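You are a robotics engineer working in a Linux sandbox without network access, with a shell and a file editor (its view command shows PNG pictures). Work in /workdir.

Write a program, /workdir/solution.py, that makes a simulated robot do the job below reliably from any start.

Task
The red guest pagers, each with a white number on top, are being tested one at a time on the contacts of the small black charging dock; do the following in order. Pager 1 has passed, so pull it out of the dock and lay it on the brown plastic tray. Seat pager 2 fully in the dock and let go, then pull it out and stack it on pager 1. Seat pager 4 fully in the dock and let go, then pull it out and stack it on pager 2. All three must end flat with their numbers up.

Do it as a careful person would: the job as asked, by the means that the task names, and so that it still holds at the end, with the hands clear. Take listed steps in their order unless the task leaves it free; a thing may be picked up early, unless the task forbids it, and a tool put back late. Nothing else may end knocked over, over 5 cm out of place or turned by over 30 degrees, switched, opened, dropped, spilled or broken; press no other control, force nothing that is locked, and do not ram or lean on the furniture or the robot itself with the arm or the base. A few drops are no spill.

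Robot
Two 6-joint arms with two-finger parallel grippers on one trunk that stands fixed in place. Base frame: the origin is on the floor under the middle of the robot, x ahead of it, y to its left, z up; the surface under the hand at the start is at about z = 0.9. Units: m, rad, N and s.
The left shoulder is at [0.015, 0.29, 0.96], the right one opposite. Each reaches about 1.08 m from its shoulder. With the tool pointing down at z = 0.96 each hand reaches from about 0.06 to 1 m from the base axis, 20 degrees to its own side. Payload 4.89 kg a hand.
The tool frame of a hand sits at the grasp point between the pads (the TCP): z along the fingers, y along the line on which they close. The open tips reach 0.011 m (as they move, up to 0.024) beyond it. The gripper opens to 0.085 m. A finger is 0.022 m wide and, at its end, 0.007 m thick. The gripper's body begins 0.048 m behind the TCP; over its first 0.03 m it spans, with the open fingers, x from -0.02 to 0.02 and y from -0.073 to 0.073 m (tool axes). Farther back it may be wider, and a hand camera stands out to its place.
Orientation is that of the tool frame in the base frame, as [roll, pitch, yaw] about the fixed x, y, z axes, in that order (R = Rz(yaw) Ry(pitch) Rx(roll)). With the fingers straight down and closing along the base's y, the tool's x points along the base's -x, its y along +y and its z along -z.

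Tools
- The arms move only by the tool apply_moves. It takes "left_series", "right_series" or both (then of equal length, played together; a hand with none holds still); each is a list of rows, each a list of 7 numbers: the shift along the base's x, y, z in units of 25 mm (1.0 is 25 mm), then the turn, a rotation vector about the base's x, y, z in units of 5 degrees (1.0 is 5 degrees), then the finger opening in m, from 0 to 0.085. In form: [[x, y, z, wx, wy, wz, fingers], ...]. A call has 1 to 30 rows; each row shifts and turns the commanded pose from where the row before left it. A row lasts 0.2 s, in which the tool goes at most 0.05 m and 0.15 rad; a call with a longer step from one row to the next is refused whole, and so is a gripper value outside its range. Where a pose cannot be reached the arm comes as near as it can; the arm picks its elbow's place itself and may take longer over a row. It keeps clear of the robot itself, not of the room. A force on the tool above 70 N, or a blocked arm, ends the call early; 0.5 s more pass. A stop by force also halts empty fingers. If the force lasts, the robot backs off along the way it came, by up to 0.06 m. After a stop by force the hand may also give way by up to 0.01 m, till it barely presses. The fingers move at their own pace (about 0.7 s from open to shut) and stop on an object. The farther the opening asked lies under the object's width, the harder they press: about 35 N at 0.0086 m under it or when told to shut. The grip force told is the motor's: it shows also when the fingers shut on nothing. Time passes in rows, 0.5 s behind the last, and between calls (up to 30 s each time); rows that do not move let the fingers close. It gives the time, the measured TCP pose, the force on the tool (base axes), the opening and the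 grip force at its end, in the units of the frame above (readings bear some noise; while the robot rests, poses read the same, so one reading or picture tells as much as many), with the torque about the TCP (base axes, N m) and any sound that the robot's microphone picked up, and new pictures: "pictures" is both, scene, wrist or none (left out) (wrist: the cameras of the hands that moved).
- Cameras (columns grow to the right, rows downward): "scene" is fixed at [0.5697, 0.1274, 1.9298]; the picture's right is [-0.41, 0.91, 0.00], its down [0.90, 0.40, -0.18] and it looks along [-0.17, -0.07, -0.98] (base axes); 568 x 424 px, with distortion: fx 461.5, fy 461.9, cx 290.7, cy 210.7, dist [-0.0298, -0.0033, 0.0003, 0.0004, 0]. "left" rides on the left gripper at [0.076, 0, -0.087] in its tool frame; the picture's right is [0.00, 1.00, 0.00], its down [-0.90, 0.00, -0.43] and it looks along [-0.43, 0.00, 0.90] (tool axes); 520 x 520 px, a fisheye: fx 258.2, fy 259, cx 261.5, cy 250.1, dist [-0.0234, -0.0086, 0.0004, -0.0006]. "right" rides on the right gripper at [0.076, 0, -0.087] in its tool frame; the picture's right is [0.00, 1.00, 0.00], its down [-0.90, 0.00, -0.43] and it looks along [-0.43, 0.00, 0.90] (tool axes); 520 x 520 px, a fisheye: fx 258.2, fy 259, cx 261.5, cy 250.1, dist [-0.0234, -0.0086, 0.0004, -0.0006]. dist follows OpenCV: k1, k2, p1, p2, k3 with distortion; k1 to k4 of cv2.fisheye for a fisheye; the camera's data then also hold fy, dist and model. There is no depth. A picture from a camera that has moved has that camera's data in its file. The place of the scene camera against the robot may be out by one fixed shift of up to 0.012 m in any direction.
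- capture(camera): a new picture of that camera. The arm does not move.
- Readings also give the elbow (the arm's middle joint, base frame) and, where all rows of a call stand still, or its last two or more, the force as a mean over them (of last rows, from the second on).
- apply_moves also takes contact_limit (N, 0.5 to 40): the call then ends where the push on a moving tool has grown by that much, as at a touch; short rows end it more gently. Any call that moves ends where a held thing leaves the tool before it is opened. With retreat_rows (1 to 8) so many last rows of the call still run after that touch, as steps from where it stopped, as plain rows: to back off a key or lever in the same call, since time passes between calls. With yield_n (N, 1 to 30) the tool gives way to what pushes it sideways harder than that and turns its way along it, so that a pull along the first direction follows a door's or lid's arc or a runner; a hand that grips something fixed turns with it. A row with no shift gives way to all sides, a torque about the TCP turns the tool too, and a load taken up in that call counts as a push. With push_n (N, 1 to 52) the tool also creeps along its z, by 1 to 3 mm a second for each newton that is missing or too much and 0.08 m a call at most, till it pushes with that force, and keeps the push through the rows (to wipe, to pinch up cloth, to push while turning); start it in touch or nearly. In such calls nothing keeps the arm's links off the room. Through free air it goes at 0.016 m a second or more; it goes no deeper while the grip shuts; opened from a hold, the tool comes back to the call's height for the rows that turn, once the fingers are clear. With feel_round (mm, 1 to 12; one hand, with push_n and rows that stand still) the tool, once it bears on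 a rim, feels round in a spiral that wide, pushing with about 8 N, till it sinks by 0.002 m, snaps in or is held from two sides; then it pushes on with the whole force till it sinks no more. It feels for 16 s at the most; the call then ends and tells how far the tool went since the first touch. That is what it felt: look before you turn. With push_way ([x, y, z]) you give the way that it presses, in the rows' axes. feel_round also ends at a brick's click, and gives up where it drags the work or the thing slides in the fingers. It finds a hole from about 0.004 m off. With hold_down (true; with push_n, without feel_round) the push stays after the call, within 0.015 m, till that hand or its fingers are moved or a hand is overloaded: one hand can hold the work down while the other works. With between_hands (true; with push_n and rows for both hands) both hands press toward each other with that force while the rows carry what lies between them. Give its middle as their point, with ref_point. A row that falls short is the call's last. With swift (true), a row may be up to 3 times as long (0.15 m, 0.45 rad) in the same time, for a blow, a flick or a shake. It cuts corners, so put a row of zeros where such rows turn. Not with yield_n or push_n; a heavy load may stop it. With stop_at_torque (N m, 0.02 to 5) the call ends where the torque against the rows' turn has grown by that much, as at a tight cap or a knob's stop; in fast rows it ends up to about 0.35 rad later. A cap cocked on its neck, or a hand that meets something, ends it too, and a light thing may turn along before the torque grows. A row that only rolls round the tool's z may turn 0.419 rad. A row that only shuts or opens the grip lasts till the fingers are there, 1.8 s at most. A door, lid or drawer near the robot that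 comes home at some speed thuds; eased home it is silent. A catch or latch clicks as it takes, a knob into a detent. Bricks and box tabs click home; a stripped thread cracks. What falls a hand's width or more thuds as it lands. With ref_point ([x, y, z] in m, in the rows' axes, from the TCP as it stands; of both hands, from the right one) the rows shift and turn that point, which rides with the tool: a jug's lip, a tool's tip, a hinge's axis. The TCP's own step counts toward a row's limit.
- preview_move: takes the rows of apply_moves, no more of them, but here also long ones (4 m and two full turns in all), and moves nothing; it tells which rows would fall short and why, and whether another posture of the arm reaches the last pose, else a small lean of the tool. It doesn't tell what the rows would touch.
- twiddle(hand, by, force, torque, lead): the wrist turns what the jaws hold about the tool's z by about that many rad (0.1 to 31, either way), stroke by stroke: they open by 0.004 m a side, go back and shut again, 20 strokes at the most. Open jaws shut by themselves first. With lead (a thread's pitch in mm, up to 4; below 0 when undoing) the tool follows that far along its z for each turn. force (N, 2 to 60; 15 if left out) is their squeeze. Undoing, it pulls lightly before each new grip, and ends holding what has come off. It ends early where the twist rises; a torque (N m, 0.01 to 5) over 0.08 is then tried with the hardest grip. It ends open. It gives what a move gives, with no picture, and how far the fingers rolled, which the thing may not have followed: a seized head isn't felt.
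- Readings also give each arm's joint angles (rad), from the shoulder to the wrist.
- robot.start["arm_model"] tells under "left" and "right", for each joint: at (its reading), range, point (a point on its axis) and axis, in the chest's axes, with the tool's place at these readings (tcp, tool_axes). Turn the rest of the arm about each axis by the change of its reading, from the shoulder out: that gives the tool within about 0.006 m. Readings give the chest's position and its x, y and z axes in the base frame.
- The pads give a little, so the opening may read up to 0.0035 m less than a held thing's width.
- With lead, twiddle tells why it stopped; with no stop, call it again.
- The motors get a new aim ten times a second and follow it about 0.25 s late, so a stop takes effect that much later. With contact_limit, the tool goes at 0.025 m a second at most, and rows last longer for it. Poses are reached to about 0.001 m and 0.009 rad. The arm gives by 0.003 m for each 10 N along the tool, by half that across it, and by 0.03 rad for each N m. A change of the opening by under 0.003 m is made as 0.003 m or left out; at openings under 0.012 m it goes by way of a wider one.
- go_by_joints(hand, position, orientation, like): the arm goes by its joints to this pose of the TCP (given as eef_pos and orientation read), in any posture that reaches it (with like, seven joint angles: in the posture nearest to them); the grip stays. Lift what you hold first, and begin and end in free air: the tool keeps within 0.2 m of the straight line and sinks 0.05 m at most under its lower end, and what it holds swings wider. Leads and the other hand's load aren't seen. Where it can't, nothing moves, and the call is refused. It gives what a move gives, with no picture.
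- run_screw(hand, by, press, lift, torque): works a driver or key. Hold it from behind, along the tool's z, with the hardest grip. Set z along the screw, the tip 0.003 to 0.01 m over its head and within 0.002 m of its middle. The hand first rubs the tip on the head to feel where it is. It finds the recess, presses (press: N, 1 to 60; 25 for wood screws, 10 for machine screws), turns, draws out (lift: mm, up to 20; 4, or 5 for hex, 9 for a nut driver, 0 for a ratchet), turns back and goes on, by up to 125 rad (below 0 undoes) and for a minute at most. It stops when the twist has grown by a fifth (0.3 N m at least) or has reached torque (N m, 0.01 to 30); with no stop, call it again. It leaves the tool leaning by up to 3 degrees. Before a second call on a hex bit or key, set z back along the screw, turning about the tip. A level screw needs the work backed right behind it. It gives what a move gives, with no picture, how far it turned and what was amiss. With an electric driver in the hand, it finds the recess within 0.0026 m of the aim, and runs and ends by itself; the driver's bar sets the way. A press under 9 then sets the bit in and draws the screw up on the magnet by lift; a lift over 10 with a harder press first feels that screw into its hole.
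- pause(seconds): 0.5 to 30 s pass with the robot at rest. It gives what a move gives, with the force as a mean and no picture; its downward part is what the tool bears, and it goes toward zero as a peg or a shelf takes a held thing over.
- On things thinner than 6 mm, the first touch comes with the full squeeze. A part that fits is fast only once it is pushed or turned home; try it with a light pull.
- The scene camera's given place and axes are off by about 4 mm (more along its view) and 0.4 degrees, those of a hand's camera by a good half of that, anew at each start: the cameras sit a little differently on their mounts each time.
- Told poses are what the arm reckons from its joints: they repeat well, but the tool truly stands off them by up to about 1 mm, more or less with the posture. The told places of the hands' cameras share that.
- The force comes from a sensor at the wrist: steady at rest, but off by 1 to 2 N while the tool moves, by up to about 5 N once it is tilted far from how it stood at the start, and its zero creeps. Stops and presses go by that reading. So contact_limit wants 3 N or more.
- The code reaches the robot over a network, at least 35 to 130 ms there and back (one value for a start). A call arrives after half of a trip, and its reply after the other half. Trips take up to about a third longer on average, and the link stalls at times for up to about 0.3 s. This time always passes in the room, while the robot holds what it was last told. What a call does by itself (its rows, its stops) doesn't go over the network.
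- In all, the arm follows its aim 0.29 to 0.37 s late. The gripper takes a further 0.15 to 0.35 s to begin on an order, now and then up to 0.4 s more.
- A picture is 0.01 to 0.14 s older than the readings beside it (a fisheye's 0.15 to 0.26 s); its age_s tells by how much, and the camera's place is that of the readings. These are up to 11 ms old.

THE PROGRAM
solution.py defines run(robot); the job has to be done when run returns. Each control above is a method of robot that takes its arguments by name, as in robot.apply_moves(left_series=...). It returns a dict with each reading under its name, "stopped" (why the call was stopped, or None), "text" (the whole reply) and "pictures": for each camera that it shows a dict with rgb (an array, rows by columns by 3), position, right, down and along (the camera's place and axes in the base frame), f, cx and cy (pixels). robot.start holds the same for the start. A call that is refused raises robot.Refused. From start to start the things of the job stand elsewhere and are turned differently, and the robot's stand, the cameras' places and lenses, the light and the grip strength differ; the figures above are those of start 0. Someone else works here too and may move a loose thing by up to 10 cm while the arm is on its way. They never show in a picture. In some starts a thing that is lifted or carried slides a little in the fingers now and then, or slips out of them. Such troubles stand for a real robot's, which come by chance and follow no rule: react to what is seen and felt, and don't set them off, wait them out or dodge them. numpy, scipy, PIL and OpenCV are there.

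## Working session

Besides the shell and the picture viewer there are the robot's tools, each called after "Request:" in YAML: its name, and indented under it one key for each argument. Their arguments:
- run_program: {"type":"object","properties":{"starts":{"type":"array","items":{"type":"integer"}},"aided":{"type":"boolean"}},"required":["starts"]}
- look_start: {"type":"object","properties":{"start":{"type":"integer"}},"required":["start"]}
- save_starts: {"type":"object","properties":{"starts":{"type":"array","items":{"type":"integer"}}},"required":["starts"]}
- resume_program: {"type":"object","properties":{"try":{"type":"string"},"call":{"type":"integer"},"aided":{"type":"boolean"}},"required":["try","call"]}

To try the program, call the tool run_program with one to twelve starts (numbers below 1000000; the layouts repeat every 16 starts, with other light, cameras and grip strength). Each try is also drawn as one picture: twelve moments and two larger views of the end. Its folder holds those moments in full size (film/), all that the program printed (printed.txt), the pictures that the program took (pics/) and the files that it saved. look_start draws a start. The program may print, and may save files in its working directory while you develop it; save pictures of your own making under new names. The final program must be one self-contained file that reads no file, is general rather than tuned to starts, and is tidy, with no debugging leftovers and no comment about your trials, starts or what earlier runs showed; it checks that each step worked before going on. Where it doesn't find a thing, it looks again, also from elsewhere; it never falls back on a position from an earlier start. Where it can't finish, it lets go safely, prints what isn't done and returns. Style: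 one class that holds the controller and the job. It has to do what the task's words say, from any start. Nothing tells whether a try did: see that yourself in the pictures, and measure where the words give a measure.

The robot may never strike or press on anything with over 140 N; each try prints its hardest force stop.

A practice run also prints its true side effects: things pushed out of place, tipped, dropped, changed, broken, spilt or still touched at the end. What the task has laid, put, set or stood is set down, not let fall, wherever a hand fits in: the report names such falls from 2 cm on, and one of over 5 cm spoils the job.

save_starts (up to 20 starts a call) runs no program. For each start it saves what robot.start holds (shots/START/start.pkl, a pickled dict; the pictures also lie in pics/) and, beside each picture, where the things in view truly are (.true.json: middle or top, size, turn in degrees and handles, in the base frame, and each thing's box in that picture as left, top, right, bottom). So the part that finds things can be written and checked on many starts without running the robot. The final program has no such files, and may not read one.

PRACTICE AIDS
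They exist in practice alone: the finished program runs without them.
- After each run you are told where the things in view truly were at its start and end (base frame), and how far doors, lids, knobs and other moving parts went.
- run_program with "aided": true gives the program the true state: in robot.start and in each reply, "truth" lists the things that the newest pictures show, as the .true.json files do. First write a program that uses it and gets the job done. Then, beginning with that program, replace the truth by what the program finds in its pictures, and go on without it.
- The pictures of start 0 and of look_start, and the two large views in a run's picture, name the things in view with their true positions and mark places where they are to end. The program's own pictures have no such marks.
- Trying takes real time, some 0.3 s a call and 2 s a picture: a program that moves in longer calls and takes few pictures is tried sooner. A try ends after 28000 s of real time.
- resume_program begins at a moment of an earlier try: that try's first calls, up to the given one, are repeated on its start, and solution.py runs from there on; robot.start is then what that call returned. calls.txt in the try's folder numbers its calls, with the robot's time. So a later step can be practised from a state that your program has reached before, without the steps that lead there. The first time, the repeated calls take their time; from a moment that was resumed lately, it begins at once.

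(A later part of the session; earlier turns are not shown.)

View /workdir/tmp/m.png

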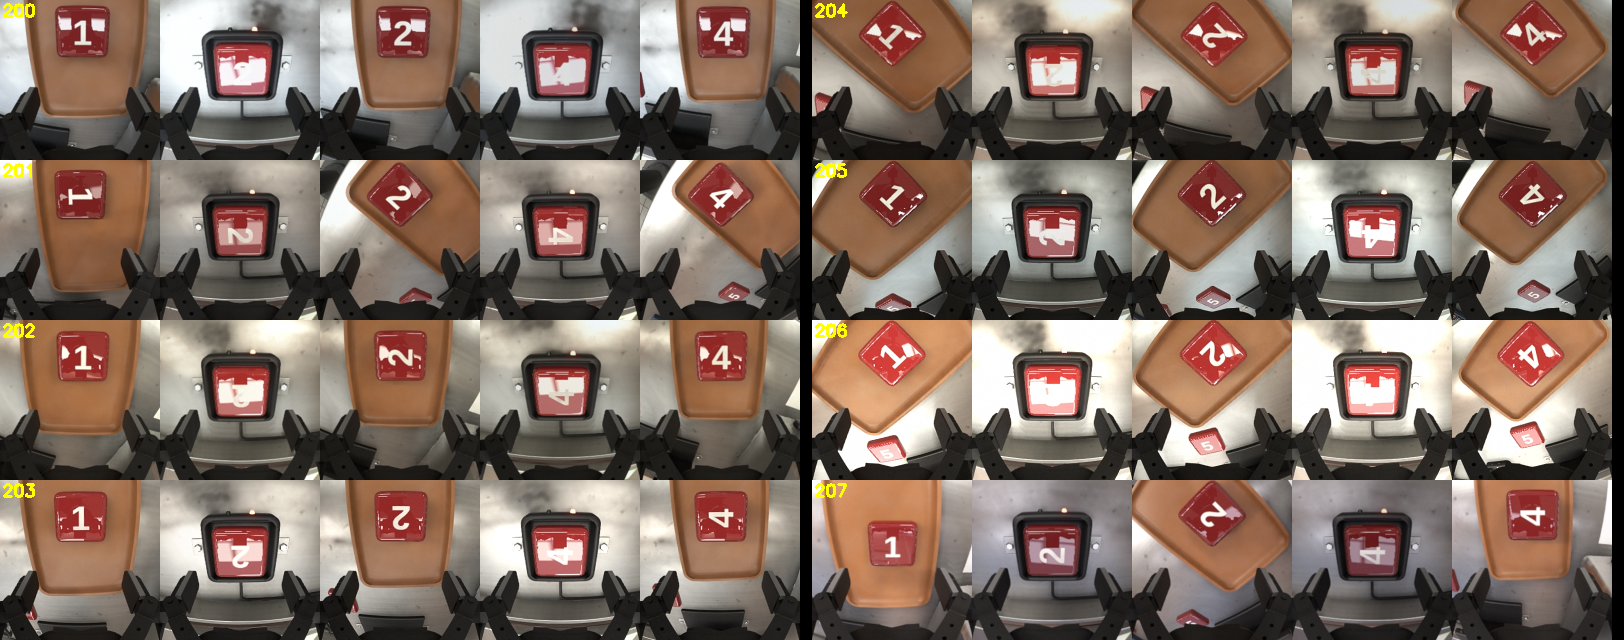

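Request:
run_program:
  starts: [208,209,210,211,212,213,214,215]

```text
start 208: the program ran to its end; ended at 193 s after 117 calls; force stops 0; side effects: none; picture: runs/023_start208/film.png
truly, at the start (base frame, m): guest pager middle [0.768, -0.04, 0.921], turned 90.0 degrees; order tray top [0.408, 0.272, 0.903], turned -101.0 degrees; guest pager middle [0.415, -0.052, 0.912], turned -128.0 degrees; pager dock top [0.768, -0.04, 0.91], turned -90.0 degrees; guest pager middle [0.597, -0.151, 0.912], turned 99.0 degrees; checker switch middle [0.761, 0.24, 1.025], turned to -26.0 degrees (shut -26.0, open 26.0); reader seven key middle [0.528, -0.303, 0.936], slid to -0.0 (shut 0.0, open 0.004); reader clear key middle [0.502, -0.303, 0.936], slid to -0.0 (shut 0.0, open 0.004); order tray middle [0.408, 0.272, 0.907], turned -101.0 degrees; reader four key middle [0.554, -0.303, 0.936], slid to -0.0 (shut 0.0, open 0.004); guest pager middle [0.62, 0.12, 0.912], turned 90.0 degrees; reader one key middle [0.58, -0.303, 0.936], slid to -0.0 (shut 0.0, open 0.004); reader eight key middle [0.528, -0.33, 0.936], slid to -0.0 (shut 0.0, open 0.004); reader zero key middle [0.502, -0.33, 0.936], slid to -0.0 (shut 0.0, open 0.004); reader five key middle [0.554, -0.33, 0.936], slid to -0.0 (shut 0.0, open 0.004); reader two key middle [0.58, -0.33, 0.936], slid to -0.0 (shut 0.0, open 0.004)
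truly, at the end (base frame, m): guest pager middle [0.39, 0.271, 0.916], turned 78.0 degrees; order tray top [0.408, 0.272, 0.903], turned -101.0 degrees; guest pager middle [0.389, 0.271, 0.94], turned -102.0 degrees; pager dock top [0.768, -0.04, 0.91], turned -90.0 degrees; guest pager middle [0.389, 0.27, 0.964], turned 78.0 degrees; bain marie heat dial middle [0.514, 0.53, 0.95], turned to 270.0 degrees (shut 270.0, open 0.0); paper napkin middle [0.398, 0.548, 0.9], its own corners [[0.498, 0.5, 0.9], [0.498, 0.5, 0.901], [0.298, 0.5, 0.9], [0.298, 0.5, 0.9]], 51% lying open; juice key middle [0.612, -0.588, 1.024], slid to -0.0 (shut 0.0, open 0.004); soda key middle [0.612, -0.63, 1.024], slid to -0.0 (shut 0.0, open 0.004); pan lid middle [0.687, 0.567, 1.13], turned -90.0 degrees; clear key middle [0.612, -0.672, 1.024], slid to -0.0 (shut 0.0, open 0.004); cash key middle [0.612, -0.714, 1.024], slid to -0.0 (shut 0.0, open 0.004)
truly, parts that move: checker switch turns from -26 (shut) to 26 (open) degrees: -26 at the start, -26 to -26 on the way, -26 at the end; reader seven key slides from 0 (shut) to 4 (open) mm: -0 at the start, -0 to -0 on the way, -0 at the end; reader clear key slides from 0 (shut) to 4 (open) mm: -0 at the start, -0 to -0 on the way, -0 at the end; reader four key slides from 0 (shut) to 4 (open) mm: -0 at the start, -0 to -0 on the way, -0 at the end; reader one key slides from 0 (shut) to 4 (open) mm: -0 at the start, -0 to -0 on the way, -0 at the end; reader eight key slides from 0 (shut) to 4 (open) mm: -0 at the start, -0 to -0 on the way, -0 at the end; reader zero key slides from 0 (shut) to 4 (open) mm: -0 at the start, -0 to -0 on the way, -0 at the end; reader five key slides from 0 (shut) to 4 (open) mm: -0 at the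 start, -0 to -0 on the way, -0 at the end
Done: lay pager 1 on the tray.
Pager 2 slipped out of the fingers.
Done: seat pager 2 in the dock.
Done: stack pager 2 on pager 1.
Done: seat pager 4 in the dock.
Done: stack pager 4 on pager 2.

start 209: the program ran to its end; ended at 201 s after 125 calls; force stops 0; side effects: none; picture: runs/023_start209/film.png
truly, at the start (base frame, m): guest pager middle [0.768, -0.04, 0.921], turned 90.0 degrees; order tray top [0.419, 0.248, 0.903], turned 60.0 degrees; guest pager middle [0.511, -0.091, 0.912], turned -63.0 degrees; pager dock top [0.768, -0.04, 0.91], turned -90.0 degrees; guest pager middle [0.603, -0.203, 0.912], turned 121.0 degrees; order tray middle [0.419, 0.248, 0.907], turned 60.0 degrees; checker switch middle [0.761, 0.24, 1.025], turned to -26.0 degrees (shut -26.0, open 26.0); guest pager middle [0.62, 0.12, 0.912], turned 90.0 degrees; reader clear key middle [0.502, -0.303, 0.936], slid to -0.0 (shut 0.0, open 0.004); reader seven key middle [0.528, -0.303, 0.936], slid to -0.0 (shut 0.0, open 0.004); reader four key middle [0.554, -0.303, 0.936], slid to -0.0 (shut 0.0, open 0.004); reader zero key middle [0.502, -0.33, 0.936], slid to -0.0 (shut 0.0, open 0.004); reader eight key middle [0.528, -0.33, 0.936], slid to -0.0 (shut 0.0, open 0.004); reader one key middle [0.58, -0.303, 0.936], slid to -0.0 (shut 0.0, open 0.004); reader five key middle [0.554, -0.33, 0.936], slid to -0.0 (shut 0.0, open 0.004); reader ok key middle [0.502, -0.357, 0.936], slid to -0.0 (shut 0.0, open 0.004)
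truly, at the end (base frame, m): guest pager middle [0.419, 0.245, 0.916], turned 60.0 degrees; order tray top [0.419, 0.248, 0.903], turned 60.0 degrees; guest pager middle [0.419, 0.244, 0.94], turned -120.0 degrees; pager dock top [0.768, -0.04, 0.91], turned -90.0 degrees; guest pager middle [0.419, 0.244, 0.964], turned 60.0 degrees; bain marie heat dial middle [0.514, 0.53, 0.95], turned to 270.0 degrees (shut 270.0, open 0.0); paper napkin middle [0.398, 0.548, 0.9], its own corners [[0.498, 0.5, 0.9], [0.498, 0.5, 0.901], [0.298, 0.5, 0.9], [0.298, 0.5, 0.9]], 51% lying open; juice key middle [0.612, -0.588, 1.024], slid to -0.0 (shut 0.0, open 0.004); soda key middle [0.612, -0.63, 1.024], slid to -0.0 (shut 0.0, open 0.004); pan lid middle [0.687, 0.567, 1.13], turned -90.0 degrees; clear key middle [0.612, -0.672, 1.024], slid to -0.0 (shut 0.0, open 0.004); cash key middle [0.612, -0.714, 1.024], slid to -0.0 (shut 0.0, open 0.004)
truly, parts that move: checker switch turns from -26 (shut) to 26 (open) degrees: -26 at the start, -26 to -26 on the way, -26 at the end; reader clear key slides from 0 (shut) to 4 (open) mm: -0 at the start, -0 to -0 on the way, -0 at the end; reader seven key slides from 0 (shut) to 4 (open) mm: -0 at the start, -0 to -0 on the way, -0 at the end; reader four key slides from 0 (shut) to 4 (open) mm: -0 at the start, -0 to -0 on the way, -0 at the end; reader zero key slides from 0 (shut) to 4 (open) mm: -0 at the start, -0 to -0 on the way, -0 at the end; reader eight key slides from 0 (shut) to 4 (open) mm: -0 at the start, -0 to -0 on the way, -0 at the end; reader one key slides from 0 (shut) to 4 (open) mm: -0 at the start, -0 to -0 on the way, -0 at the end; reader five key slides from 0 (shut) to 4 (open) mm: -0 at the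 start, -0 to -0 on the way, -0 at the end
Done: lay pager 1 on the tray.
Pager 2 slipped out of the fingers.
Done: seat pager 2 in the dock.
Done: stack pager 2 on pager 1.
Pager 4 slipped out of the fingers.
Done: seat pager 4 in the dock.
Done: stack pager 4 on pager 2.

start 210: the program ran to its end; ended at 186 s after 109 calls; force stops 0; side effects: none; picture: runs/023_start210/film.png
truly, at the start (base frame, m): guest pager middle [0.818, -0.09, 0.921], turned 90.0 degrees; order tray top [0.541, 0.24, 0.903], turned 174.0 degrees; guest pager middle [0.519, -0.105, 0.912], turned 126.0 degrees; pager dock top [0.818, -0.09, 0.91], turned -90.0 degrees; guest pager middle [0.615, -0.27, 0.912], turned -80.0 degrees; reader clear key middle [0.552, -0.353, 0.936], slid to -0.0 (shut 0.0, open 0.004); reader seven key middle [0.578, -0.353, 0.936], slid to -0.0 (shut 0.0, open 0.004); reader zero key middle [0.552, -0.38, 0.936], slid to -0.0 (shut 0.0, open 0.004); teaspoon middle [0.448, -0.27, 0.907], turned 90.0 degrees; reader eight key middle [0.578, -0.38, 0.936], slid to -0.0 (shut 0.0, open 0.004); reader four key middle [0.604, -0.353, 0.936], slid to -0.0 (shut 0.0, open 0.004); reader ok key middle [0.552, -0.407, 0.936], slid to -0.0 (shut 0.0, open 0.004); reader five key middle [0.604, -0.38, 0.936], slid to -0.0 (shut 0.0, open 0.004); reader nine key middle [0.578, -0.407, 0.936], slid to -0.0 (shut 0.0, open 0.004); reader one key middle [0.63, -0.353, 0.936], slid to -0.0 (shut 0.0, open 0.004); reader six key middle [0.604, -0.407, 0.936], slid to -0.0 (shut 0.0, open 0.004)
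truly, at the end (base frame, m): guest pager middle [0.539, 0.245, 0.916], turned 82.0 degrees; order tray top [0.541, 0.24, 0.903], turned 174.0 degrees; guest pager middle [0.539, 0.244, 0.94], turned 82.0 degrees; pager dock top [0.818, -0.09, 0.91], turned -90.0 degrees; guest pager middle [0.539, 0.245, 0.964], turned -98.0 degrees; paper napkin middle [0.448, 0.498, 0.9], its own corners [[0.548, 0.45, 0.9], [0.548, 0.45, 0.901], [0.348, 0.45, 0.9], [0.348, 0.45, 0.9]], 51% lying open; bain marie heat dial middle [0.564, 0.48, 0.95], turned to 270.0 degrees (shut 270.0, open 0.0)
truly, parts that move: reader clear key slides from 0 (shut) to 4 (open) mm: -0 at the start, -0 to -0 on the way, -0 at the end; reader seven key slides from 0 (shut) to 4 (open) mm: -0 at the start, -0 to -0 on the way, -0 at the end; reader zero key slides from 0 (shut) to 4 (open) mm: -0 at the start, -0 to -0 on the way, -0 at the end; reader eight key slides from 0 (shut) to 4 (open) mm: -0 at the start, -0 to -0 on the way, -0 at the end; reader four key slides from 0 (shut) to 4 (open) mm: -0 at the start, -0 to -0 on the way, -0 at the end; reader ok key slides from 0 (shut) to 4 (open) mm: -0 at the start, -0 to -0 on the way, -0 at the end; reader five key slides from 0 (shut) to 4 (open) mm: -0 at the start, -0 to -0 on the way, -0 at the end; reader nine key slides from 0 (shut) to 4 (open) mm: -0 at the start, -0 to -0 on the way, -0 at the end
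Done: lay pager 1 on the tray.
Done: seat pager 2 in the dock.
Done: stack pager 2 on pager 1.
Done: seat pager 4 in the dock.
Done: stack pager 4 on pager 2.

start 211: the program ran to its end; ended at 195 s after 115 calls; force stops 0; side effects: none; picture: runs/023_start211/film.png
truly, at the start (base frame, m): guest pager middle [0.718, 0.01, 0.921], turned 90.0 degrees; order tray top [0.474, 0.374, 0.903], turned -1.0 degrees; guest pager middle [0.332, 0.068, 0.912], turned 161.0 degrees; pager dock top [0.718, 0.01, 0.91], turned -90.0 degrees; guest pager middle [0.463, -0.032, 0.912], turned -127.0 degrees; checker switch middle [0.711, 0.29, 1.025], turned to -26.0 degrees (shut -26.0, open 26.0); pan lid middle [0.637, 0.617, 1.13], turned -90.0 degrees; food pan middle [0.637, 0.617, 1.063], turned -90.0 degrees; reader clear key middle [0.452, -0.253, 0.936], slid to -0.0 (shut 0.0, open 0.004); reader seven key middle [0.478, -0.253, 0.936], slid to -0.0 (shut 0.0, open 0.004); reader four key middle [0.504, -0.253, 0.936], slid to -0.0 (shut 0.0, open 0.004); reader one key middle [0.53, -0.253, 0.936], slid to -0.0 (shut 0.0, open 0.004); reader zero key middle [0.452, -0.28, 0.936], slid to -0.0 (shut 0.0, open 0.004); teaspoon middle [0.348, -0.17, 0.907], turned 90.0 degrees; reader eight key middle [0.478, -0.28, 0.936], slid to -0.0 (shut 0.0, open 0.004); reader five key middle [0.504, -0.28, 0.936], slid to -0.0 (shut 0.0, open 0.004)
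truly, at the end (base frame, m): guest pager middle [0.45, 0.356, 0.916], turned -2.0 degrees; order tray top [0.474, 0.374, 0.903], turned -1.0 degrees; guest pager middle [0.451, 0.356, 0.94], turned 88.0 degrees; pager dock top [0.718, 0.01, 0.91], turned -90.0 degrees; guest pager middle [0.452, 0.355, 0.964], turned 178.0 degrees; juice key middle [0.562, -0.538, 1.024], slid to -0.0 (shut 0.0, open 0.004); soda key middle [0.562, -0.58, 1.024], slid to -0.0 (shut 0.0, open 0.004); clear key middle [0.562, -0.622, 1.024], slid to -0.0 (shut 0.0, open 0.004); bain marie heat dial middle [0.464, 0.58, 0.95], turned to 270.0 degrees (shut 270.0, open 0.0); pan lid middle [0.637, 0.617, 1.13], turned -90.0 degrees; cash key middle [0.562, -0.664, 1.024], slid to -0.0 (shut 0.0, open 0.004); paper napkin middle [0.348, 0.598, 0.9], its own corners [[0.448, 0.55, 0.9], [0.448, 0.55, 0.901], [0.248, 0.55, 0.9], [0.248, 0.55, 0.9]], 51% lying open; burger key middle [0.61, -0.538, 1.024], slid to -0.0 (shut 0.0, open 0.004); hot dog key middle [0.61, -0.58, 1.024], slid to -0.0 (shut 0.0, open 0.004); ayran key middle [0.61, -0.622, 1.024], slid to -0.0 (shut 0.0, open 0.004); food pan middle [0.637, 0.617, 1.063], turned -90.0 degrees
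truly, parts that move: checker switch turns from -26 (shut) to 26 (open) degrees: -26 at the start, -26 to -26 on the way, -26 at the end; reader clear key slides from 0 (shut) to 4 (open) mm: -0 at the start, -0 to -0 on the way, -0 at the end; reader seven key slides from 0 (shut) to 4 (open) mm: -0 at the start, -0 to -0 on the way, -0 at the end; reader four key slides from 0 (shut) to 4 (open) mm: -0 at the start, -0 to -0 on the way, -0 at the end; reader one key slides from 0 (shut) to 4 (open) mm: -0 at the start, -0 to -0 on the way, -0 at the end; reader zero key slides from 0 (shut) to 4 (open) mm: -0 at the start, -0 to -0 on the way, -0 at the end; reader eight key slides from 0 (shut) to 4 (open) mm: -0 at the start, -0 to -0 on the way, -0 at the end; reader five key slides from 0 (shut) to 4 (open) mm: -0 at the start, -0 to -0 on the way, -0 at the end
Done: lay pager 1 on the tray.
Done: seat pager 2 in the dock.
Done: stack pager 2 on pager 1.
Done: seat pager 4 in the dock.
Done: stack pager 4 on pager 2.

start 212: the program ran to its end; ended at 167 s after 104 calls; force stops 0; side effects: none; picture: runs/023_start212/film.png
truly, at the start (base frame, m): guest pager middle [0.768, -0.04, 0.921], turned 90.0 degrees; order tray top [0.442, 0.237, 0.903], turned 80.0 degrees; guest pager middle [0.403, -0.027, 0.912], turned -44.0 degrees; pager dock top [0.768, -0.04, 0.91], turned -90.0 degrees; guest pager middle [0.591, -0.064, 0.912], turned -124.0 degrees; reader seven key middle [0.528, -0.303, 0.936], slid to -0.0 (shut 0.0, open 0.004); reader clear key middle [0.502, -0.303, 0.936], slid to -0.0 (shut 0.0, open 0.004); reader four key middle [0.554, -0.303, 0.936], slid to -0.0 (shut 0.0, open 0.004); reader one key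 middle [0.58, -0.303, 0.936], slid to -0.0 (shut 0.0, open 0.004); reader eight key middle [0.528, -0.33, 0.936], slid to -0.0 (shut 0.0, open 0.004); reader zero key middle [0.502, -0.33, 0.936], slid to -0.0 (shut 0.0, open 0.004); reader five key middle [0.554, -0.33, 0.936], slid to -0.0 (shut 0.0, open 0.004); reader two key middle [0.58, -0.33, 0.936], slid to -0.0 (shut 0.0, open 0.004); reader nine key middle [0.528, -0.357, 0.936], slid to -0.0 (shut 0.0, open 0.004); reader ok key middle [0.502, -0.357, 0.936], slid to -0.0 (shut 0.0, open 0.004); reader six key middle [0.554, -0.357, 0.936], slid to -0.0 (shut 0.0, open 0.004)
truly, at the end (base frame, m): guest pager middle [0.443, 0.242, 0.916], turned 80.0 degrees; order tray top [0.442, 0.237, 0.903], turned 80.0 degrees; guest pager middle [0.443, 0.242, 0.94], turned -10.0 degrees; pager dock top [0.768, -0.04, 0.91], turned -90.0 degrees; guest pager middle [0.442, 0.242, 0.964], turned -100.0 degrees; bain marie heat dial middle [0.514, 0.53, 0.95], turned to 270.0 degrees (shut 270.0, open 0.0); paper napkin middle [0.398, 0.548, 0.9], its own corners [[0.498, 0.5, 0.9], [0.498, 0.5, 0.901], [0.298, 0.5, 0.9], [0.298, 0.5, 0.9]], 51% lying open; juice key middle [0.612, -0.588, 1.024], slid to -0.0 (shut 0.0, open 0.004); soda key middle [0.612, -0.63, 1.024], slid to -0.0 (shut 0.0, open 0.004); pan lid middle [0.687, 0.567, 1.13], turned -90.0 degrees; clear key middle [0.612, -0.672, 1.024], slid to -0.0 (shut 0.0, open 0.004); cash key middle [0.612, -0.714, 1.024], slid to -0.0 (shut 0.0, open 0.004)
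truly, parts that move: reader seven key slides from 0 (shut) to 4 (open) mm: -0 at the start, -0 to -0 on the way, -0 at the end; reader clear key slides from 0 (shut) to 4 (open) mm: -0 at the start, -0 to -0 on the way, -0 at the end; reader four key slides from 0 (shut) to 4 (open) mm: -0 at the start, -0 to -0 on the way, -0 at the end; reader one key slides from 0 (shut) to 4 (open) mm: -0 at the start, -0 to -0 on the way, -0 at the end; reader eight key slides from 0 (shut) to 4 (open) mm: -0 at the start, -0 to -0 on the way, -0 at the end; reader zero key slides from 0 (shut) to 4 (open) mm: -0 at the start, -0 to -0 on the way, -0 at the end; reader five key slides from 0 (shut) to 4 (open) mm: -0 at the start, -0 to -0 on the way, -0 at the end; reader two key slides from 0 (shut) to 4 (open) mm: -0 at the start, -0 to -0 on the way, -0 at the end
Done: lay pager 1 on the tray.
Done: seat pager 2 in the dock.
Done: stack pager 2 on pager 1.
Done: seat pager 4 in the dock.
Done: stack pager 4 on pager 2.

start 213: the program ran to its end; ended at 211 s after 130 calls; force stops 0; side effects: none; picture: runs/023_start213/film.png
truly, at the start (base frame, m): guest pager middle [0.768, -0.04, 0.921], turned 90.0 degrees; order tray top [0.495, 0.295, 0.903], turned 164.0 degrees; guest pager middle [0.355, -0.07, 0.912], turned 69.0 degrees; pager dock top [0.768, -0.04, 0.91], turned -90.0 degrees; guest pager middle [0.511, -0.148, 0.912], turned 45.0 degrees; reader clear key middle [0.502, -0.303, 0.936], slid to -0.0 (shut 0.0, open 0.004); reader seven key middle [0.528, -0.303, 0.936], slid to -0.0 (shut 0.0, open 0.004); reader four key middle [0.554, -0.303, 0.936], slid to -0.0 (shut 0.0, open 0.004); reader zero key middle [0.502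, -0.33, 0.936], slid to -0.0 (shut 0.0, open 0.004); reader eight key middle [0.528, -0.33, 0.936], slid to -0.0 (shut 0.0, open 0.004); reader one key middle [0.58, -0.303, 0.936], slid to -0.0 (shut 0.0, open 0.004); reader five key middle [0.554, -0.33, 0.936], slid to -0.0 (shut 0.0, open 0.004); reader ok key middle [0.502, -0.357, 0.936], slid to -0.0 (shut 0.0, open 0.004); reader nine key middle [0.528, -0.357, 0.936], slid to -0.0 (shut 0.0, open 0.004); reader two key middle [0.58, -0.33, 0.936], slid to -0.0 (shut 0.0, open 0.004); reader six key middle [0.554, -0.357, 0.936], slid to -0.0 (shut 0.0, open 0.004)
truly, at the end (base frame, m): guest pager middle [0.49, 0.301, 0.916], turned 74.0 degrees; order tray top [0.495, 0.295, 0.903], turned 164.0 degrees; guest pager middle [0.489, 0.302, 0.94], turned 74.0 degrees; pager dock top [0.768, -0.04, 0.91], turned -90.0 degrees; guest pager middle [0.489, 0.302, 0.964], turned 74.0 degrees; bain marie heat dial middle [0.514, 0.53, 0.95], turned to 270.0 degrees (shut 270.0, open 0.0); paper napkin middle [0.398, 0.548, 0.9], its own corners [[0.498, 0.5, 0.9], [0.498, 0.5, 0.901], [0.298, 0.5, 0.9], [0.298, 0.5, 0.9]], 51% lying open; juice key middle [0.612, -0.588, 1.024], slid to -0.0 (shut 0.0, open 0.004); soda key middle [0.612, -0.63, 1.024], slid to -0.0 (shut 0.0, open 0.004); pan lid middle [0.687, 0.567, 1.13], turned -90.0 degrees; clear key middle [0.612, -0.672, 1.024], slid to -0.0 (shut 0.0, open 0.004); cash key middle [0.612, -0.714, 1.024], slid to -0.0 (shut 0.0, open 0.004)
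truly, parts that move: reader clear key slides from 0 (shut) to 4 (open) mm: -0 at the start, -0 to -0 on the way, -0 at the end; reader seven key slides from 0 (shut) to 4 (open) mm: -0 at the start, -0 to -0 on the way, -0 at the end; reader four key slides from 0 (shut) to 4 (open) mm: -0 at the start, -0 to -0 on the way, -0 at the end; reader zero key slides from 0 (shut) to 4 (open) mm: -0 at the start, -0 to -0 on the way, -0 at the end; reader eight key slides from 0 (shut) to 4 (open) mm: -0 at the start, -0 to -0 on the way, -0 at the end; reader one key slides from 0 (shut) to 4 (open) mm: -0 at the start, -0 to -0 on the way, -0 at the end; reader five key slides from 0 (shut) to 4 (open) mm: -0 at the start, -0 to -0 on the way, -0 at the end; reader ok key slides from 0 (shut) to 4 (open) mm: -0 at the start, -0 to -0 on the way, -0 at the end
Pager 1 slipped out of the fingers.
Pager 1 slipped out of the fingers.
Done: lay pager 1 on the tray.
Done: seat pager 2 in the dock.
Done: stack pager 2 on pager 1.
Done: seat pager 4 in the dock.
Done: stack pager 4 on pager 2.

start 214: the program ran to its end; ended at 306 s after 175 calls; force stops 0; side effects: none; picture: runs/023_start214/film.png
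truly, at the start (base frame, m): guest pager middle [0.818, 0.01, 0.921], turned 90.0 degrees; order tray top [0.443, 0.292, 0.903], turned 103.0 degrees; guest pager middle [0.61, -0.036, 0.912], turned 17.0 degrees; pager dock top [0.818, 0.01, 0.91], turned -90.0 degrees; guest pager middle [0.654, -0.169, 0.912], turned -26.0 degrees; reader one key middle [0.63, -0.253, 0.936], slid to -0.0 (shut 0.0, open 0.004); reader four key middle [0.604, -0.253, 0.936], slid to -0.0 (shut 0.0, open 0.004); reader two key middle [0.63, -0.28, 0.936], slid to -0.0 (shut 0.0, open 0.004); reader five key middle [0.604, -0.28, 0.936], slid to -0.0 (shut 0.0, open 0.004); reader seven key middle [0.578, -0.253, 0.936], slid to -0.0 (shut 0.0, open 0.004); reader eight key middle [0.578, -0.28, 0.936], slid to -0.0 (shut 0.0, open 0.004); reader three key middle [0.63, -0.307, 0.936], slid to -0.0 (shut 0.0, open 0.004); reader six key middle [0.604, -0.307, 0.936], slid to -0.0 (shut 0.0, open 0.004); reader nine key middle [0.578, -0.307, 0.936], slid to -0.0 (shut 0.0, open 0.004); reader clear key middle [0.552, -0.253, 0.936], slid to -0.0 (shut 0.0, open 0.004); reader zero key middle [0.552, -0.28, 0.936], slid to -0.0 (shut 0.0, open 0.004)
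truly, at the end (base frame, m): guest pager middle [0.426, 0.316, 0.916], turned 102.0 degrees; order tray top [0.443, 0.292, 0.903], turned 103.0 degrees; guest pager middle [0.425, 0.316, 0.94], turned 102.0 degrees; pager dock top [0.818, 0.01, 0.91], turned -90.0 degrees; guest pager middle [0.425, 0.316, 0.964], turned -78.0 degrees; paper napkin middle [0.448, 0.598, 0.9], its own corners [[0.548, 0.55, 0.9], [0.548, 0.55, 0.901], [0.348, 0.55, 0.9], [0.348, 0.55, 0.9]], 51% lying open; bain marie heat dial middle [0.564, 0.58, 0.95], turned to 270.0 degrees (shut 270.0, open 0.0)
truly, parts that move: reader one key slides from 0 (shut) to 4 (open) mm: -0 at the start, -0 to -0 on the way, -0 at the end; reader four key slides from 0 (shut) to 4 (open) mm: -0 at the start, -0 to -0 on the way, -0 at the end; reader two key slides from 0 (shut) to 4 (open) mm: -0 at the start, -0 to -0 on the way, -0 at the end; reader five key slides from 0 (shut) to 4 (open) mm: -0 at the start, -0 to -0 on the way, -0 at the end; reader seven key slides from 0 (shut) to 4 (open) mm: -0 at the start, -0 to -0 on the way, -0 at the end; reader eight key slides from 0 (shut) to 4 (open) mm: -0 at the start, -0 to -0 on the way, -0 at the end; reader three key slides from 0 (shut) to 4 (open) mm: -0 at the start, -0 to -0 on the way, -0 at the end; reader six key slides from 0 (shut) to 4 (open) mm: -0 at the start, -0 to -0 on the way, -0 at the end
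Done: lay pager 1 on the tray.
Done: seat pager 2 in the dock.
Pager 2 slipped out of the fingers.
Pager 2 slipped out of the fingers.
Pager 2 slipped out of the fingers.
Pager 2 slipped out of the fingers.
Pager 2 slipped out of the fingers.
Done: stack pager 2 on pager 1.
Done: seat pager 4 in the dock.
Done: stack pager 4 on pager 2.

start 215: the program ran to its end; ended at 176 s after 113 calls; force stops 0; side effects: none; picture: runs/023_start215/film.png
truly, at the start (base frame, m): guest pager middle [0.768, -0.04, 0.921], turned 90.0 degrees; order tray top [0.422, 0.217, 0.903], turned -59.0 degrees; guest pager middle [0.484, -0.072, 0.912], turned -80.0 degrees; pager dock top [0.768, -0.04, 0.91], turned -90.0 degrees; guest pager middle [0.585, -0.133, 0.912], turned -11.0 degrees; order tray middle [0.422, 0.217, 0.907], turned -59.0 degrees; guest pager middle [0.62, 0.12, 0.912], turned 90.0 degrees; checker switch middle [0.761, 0.24, 1.025], turned to -26.0 degrees (shut -26.0, open 26.0); reader seven key middle [0.528, -0.303, 0.936], slid to -0.0 (shut 0.0, open 0.004); reader clear key middle [0.502, -0.303, 0.936], slid to -0.0 (shut 0.0, open 0.004); reader four key middle [0.554, -0.303, 0.936], slid to -0.0 (shut 0.0, open 0.004); reader one key middle [0.58, -0.303, 0.936], slid to -0.0 (shut 0.0, open 0.004); reader eight key middle [0.528, -0.33, 0.936], slid to -0.0 (shut 0.0, open 0.004); reader zero key middle [0.502, -0.33, 0.936], slid to -0.0 (shut 0.0, open 0.004); reader five key middle [0.554, -0.33, 0.936], slid to -0.0 (shut 0.0, open 0.004); reader two key middle [0.58, -0.33, 0.936], slid to -0.0 (shut 0.0, open 0.004)
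truly, at the end (base frame, m): guest pager middle [0.418, 0.216, 0.916], turned 30.0 degrees; order tray top [0.422, 0.217, 0.903], turned -59.0 degrees; guest pager middle [0.417, 0.217, 0.94], turned -150.0 degrees; pager dock top [0.768, -0.04, 0.91], turned -90.0 degrees; guest pager middle [0.418, 0.218, 0.964], turned -60.0 degrees; bain marie heat dial middle [0.514, 0.53, 0.95], turned to 270.0 degrees (shut 270.0, open 0.0); paper napkin middle [0.398, 0.548, 0.9], its own corners [[0.498, 0.5, 0.9], [0.498, 0.5, 0.901], [0.298, 0.5, 0.9], [0.298, 0.5, 0.9]], 51% lying open; juice key middle [0.612, -0.588, 1.024], slid to -0.0 (shut 0.0, open 0.004); soda key middle [0.612, -0.63, 1.024], slid to -0.0 (shut 0.0, open 0.004); pan lid middle [0.687, 0.567, 1.13], turned -90.0 degrees; clear key middle [0.612, -0.672, 1.024], slid to -0.0 (shut 0.0, open 0.004); cash key middle [0.612, -0.714, 1.024], slid to -0.0 (shut 0.0, open 0.004)
truly, parts that move: checker switch turns from -26 (shut) to 26 (open) degrees: -26 at the start, -26 to -26 on the way, -26 at the end; reader seven key slides from 0 (shut) to 4 (open) mm: -0 at the start, -0 to -0 on the way, -0 at the end; reader clear key slides from 0 (shut) to 4 (open) mm: -0 at the start, -0 to -0 on the way, -0 at the end; reader four key slides from 0 (shut) to 4 (open) mm: -0 at the start, -0 to -0 on the way, -0 at the end; reader one key slides from 0 (shut) to 4 (open) mm: -0 at the start, -0 to -0 on the way, -0 at the end; reader eight key slides from 0 (shut) to 4 (open) mm: -0 at the start, -0 to -0 on the way, -0 at the end; reader zero key slides from 0 (shut) to 4 (open) mm: -0 at the start, -0 to -0 on the way, -0 at the end; reader five key slides from 0 (shut) to 4 (open) mm: -0 at the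 start, -0 to -0 on the way, -0 at the end
Done: lay pager 1 on the tray.
Done: seat pager 2 in the dock.
Done: stack pager 2 on pager 1.
Done: seat pager 4 in the dock.
Done: stack pager 4 on pager 2.
```

```bash
cd /workdir; python tmp/sheet.py 023; cmp job.py solution.py && echo same; cat runs/02[23]_*/printed.txt | grep -c slipped; grep -l slipped runs/02[23]_*/printed.txt | wc -l; cat runs/02[23]_*/printed.txt | grep -v -E '^(Done|Pager . slipped)' | sort | uniq -c
```

```text
same
18
7
```

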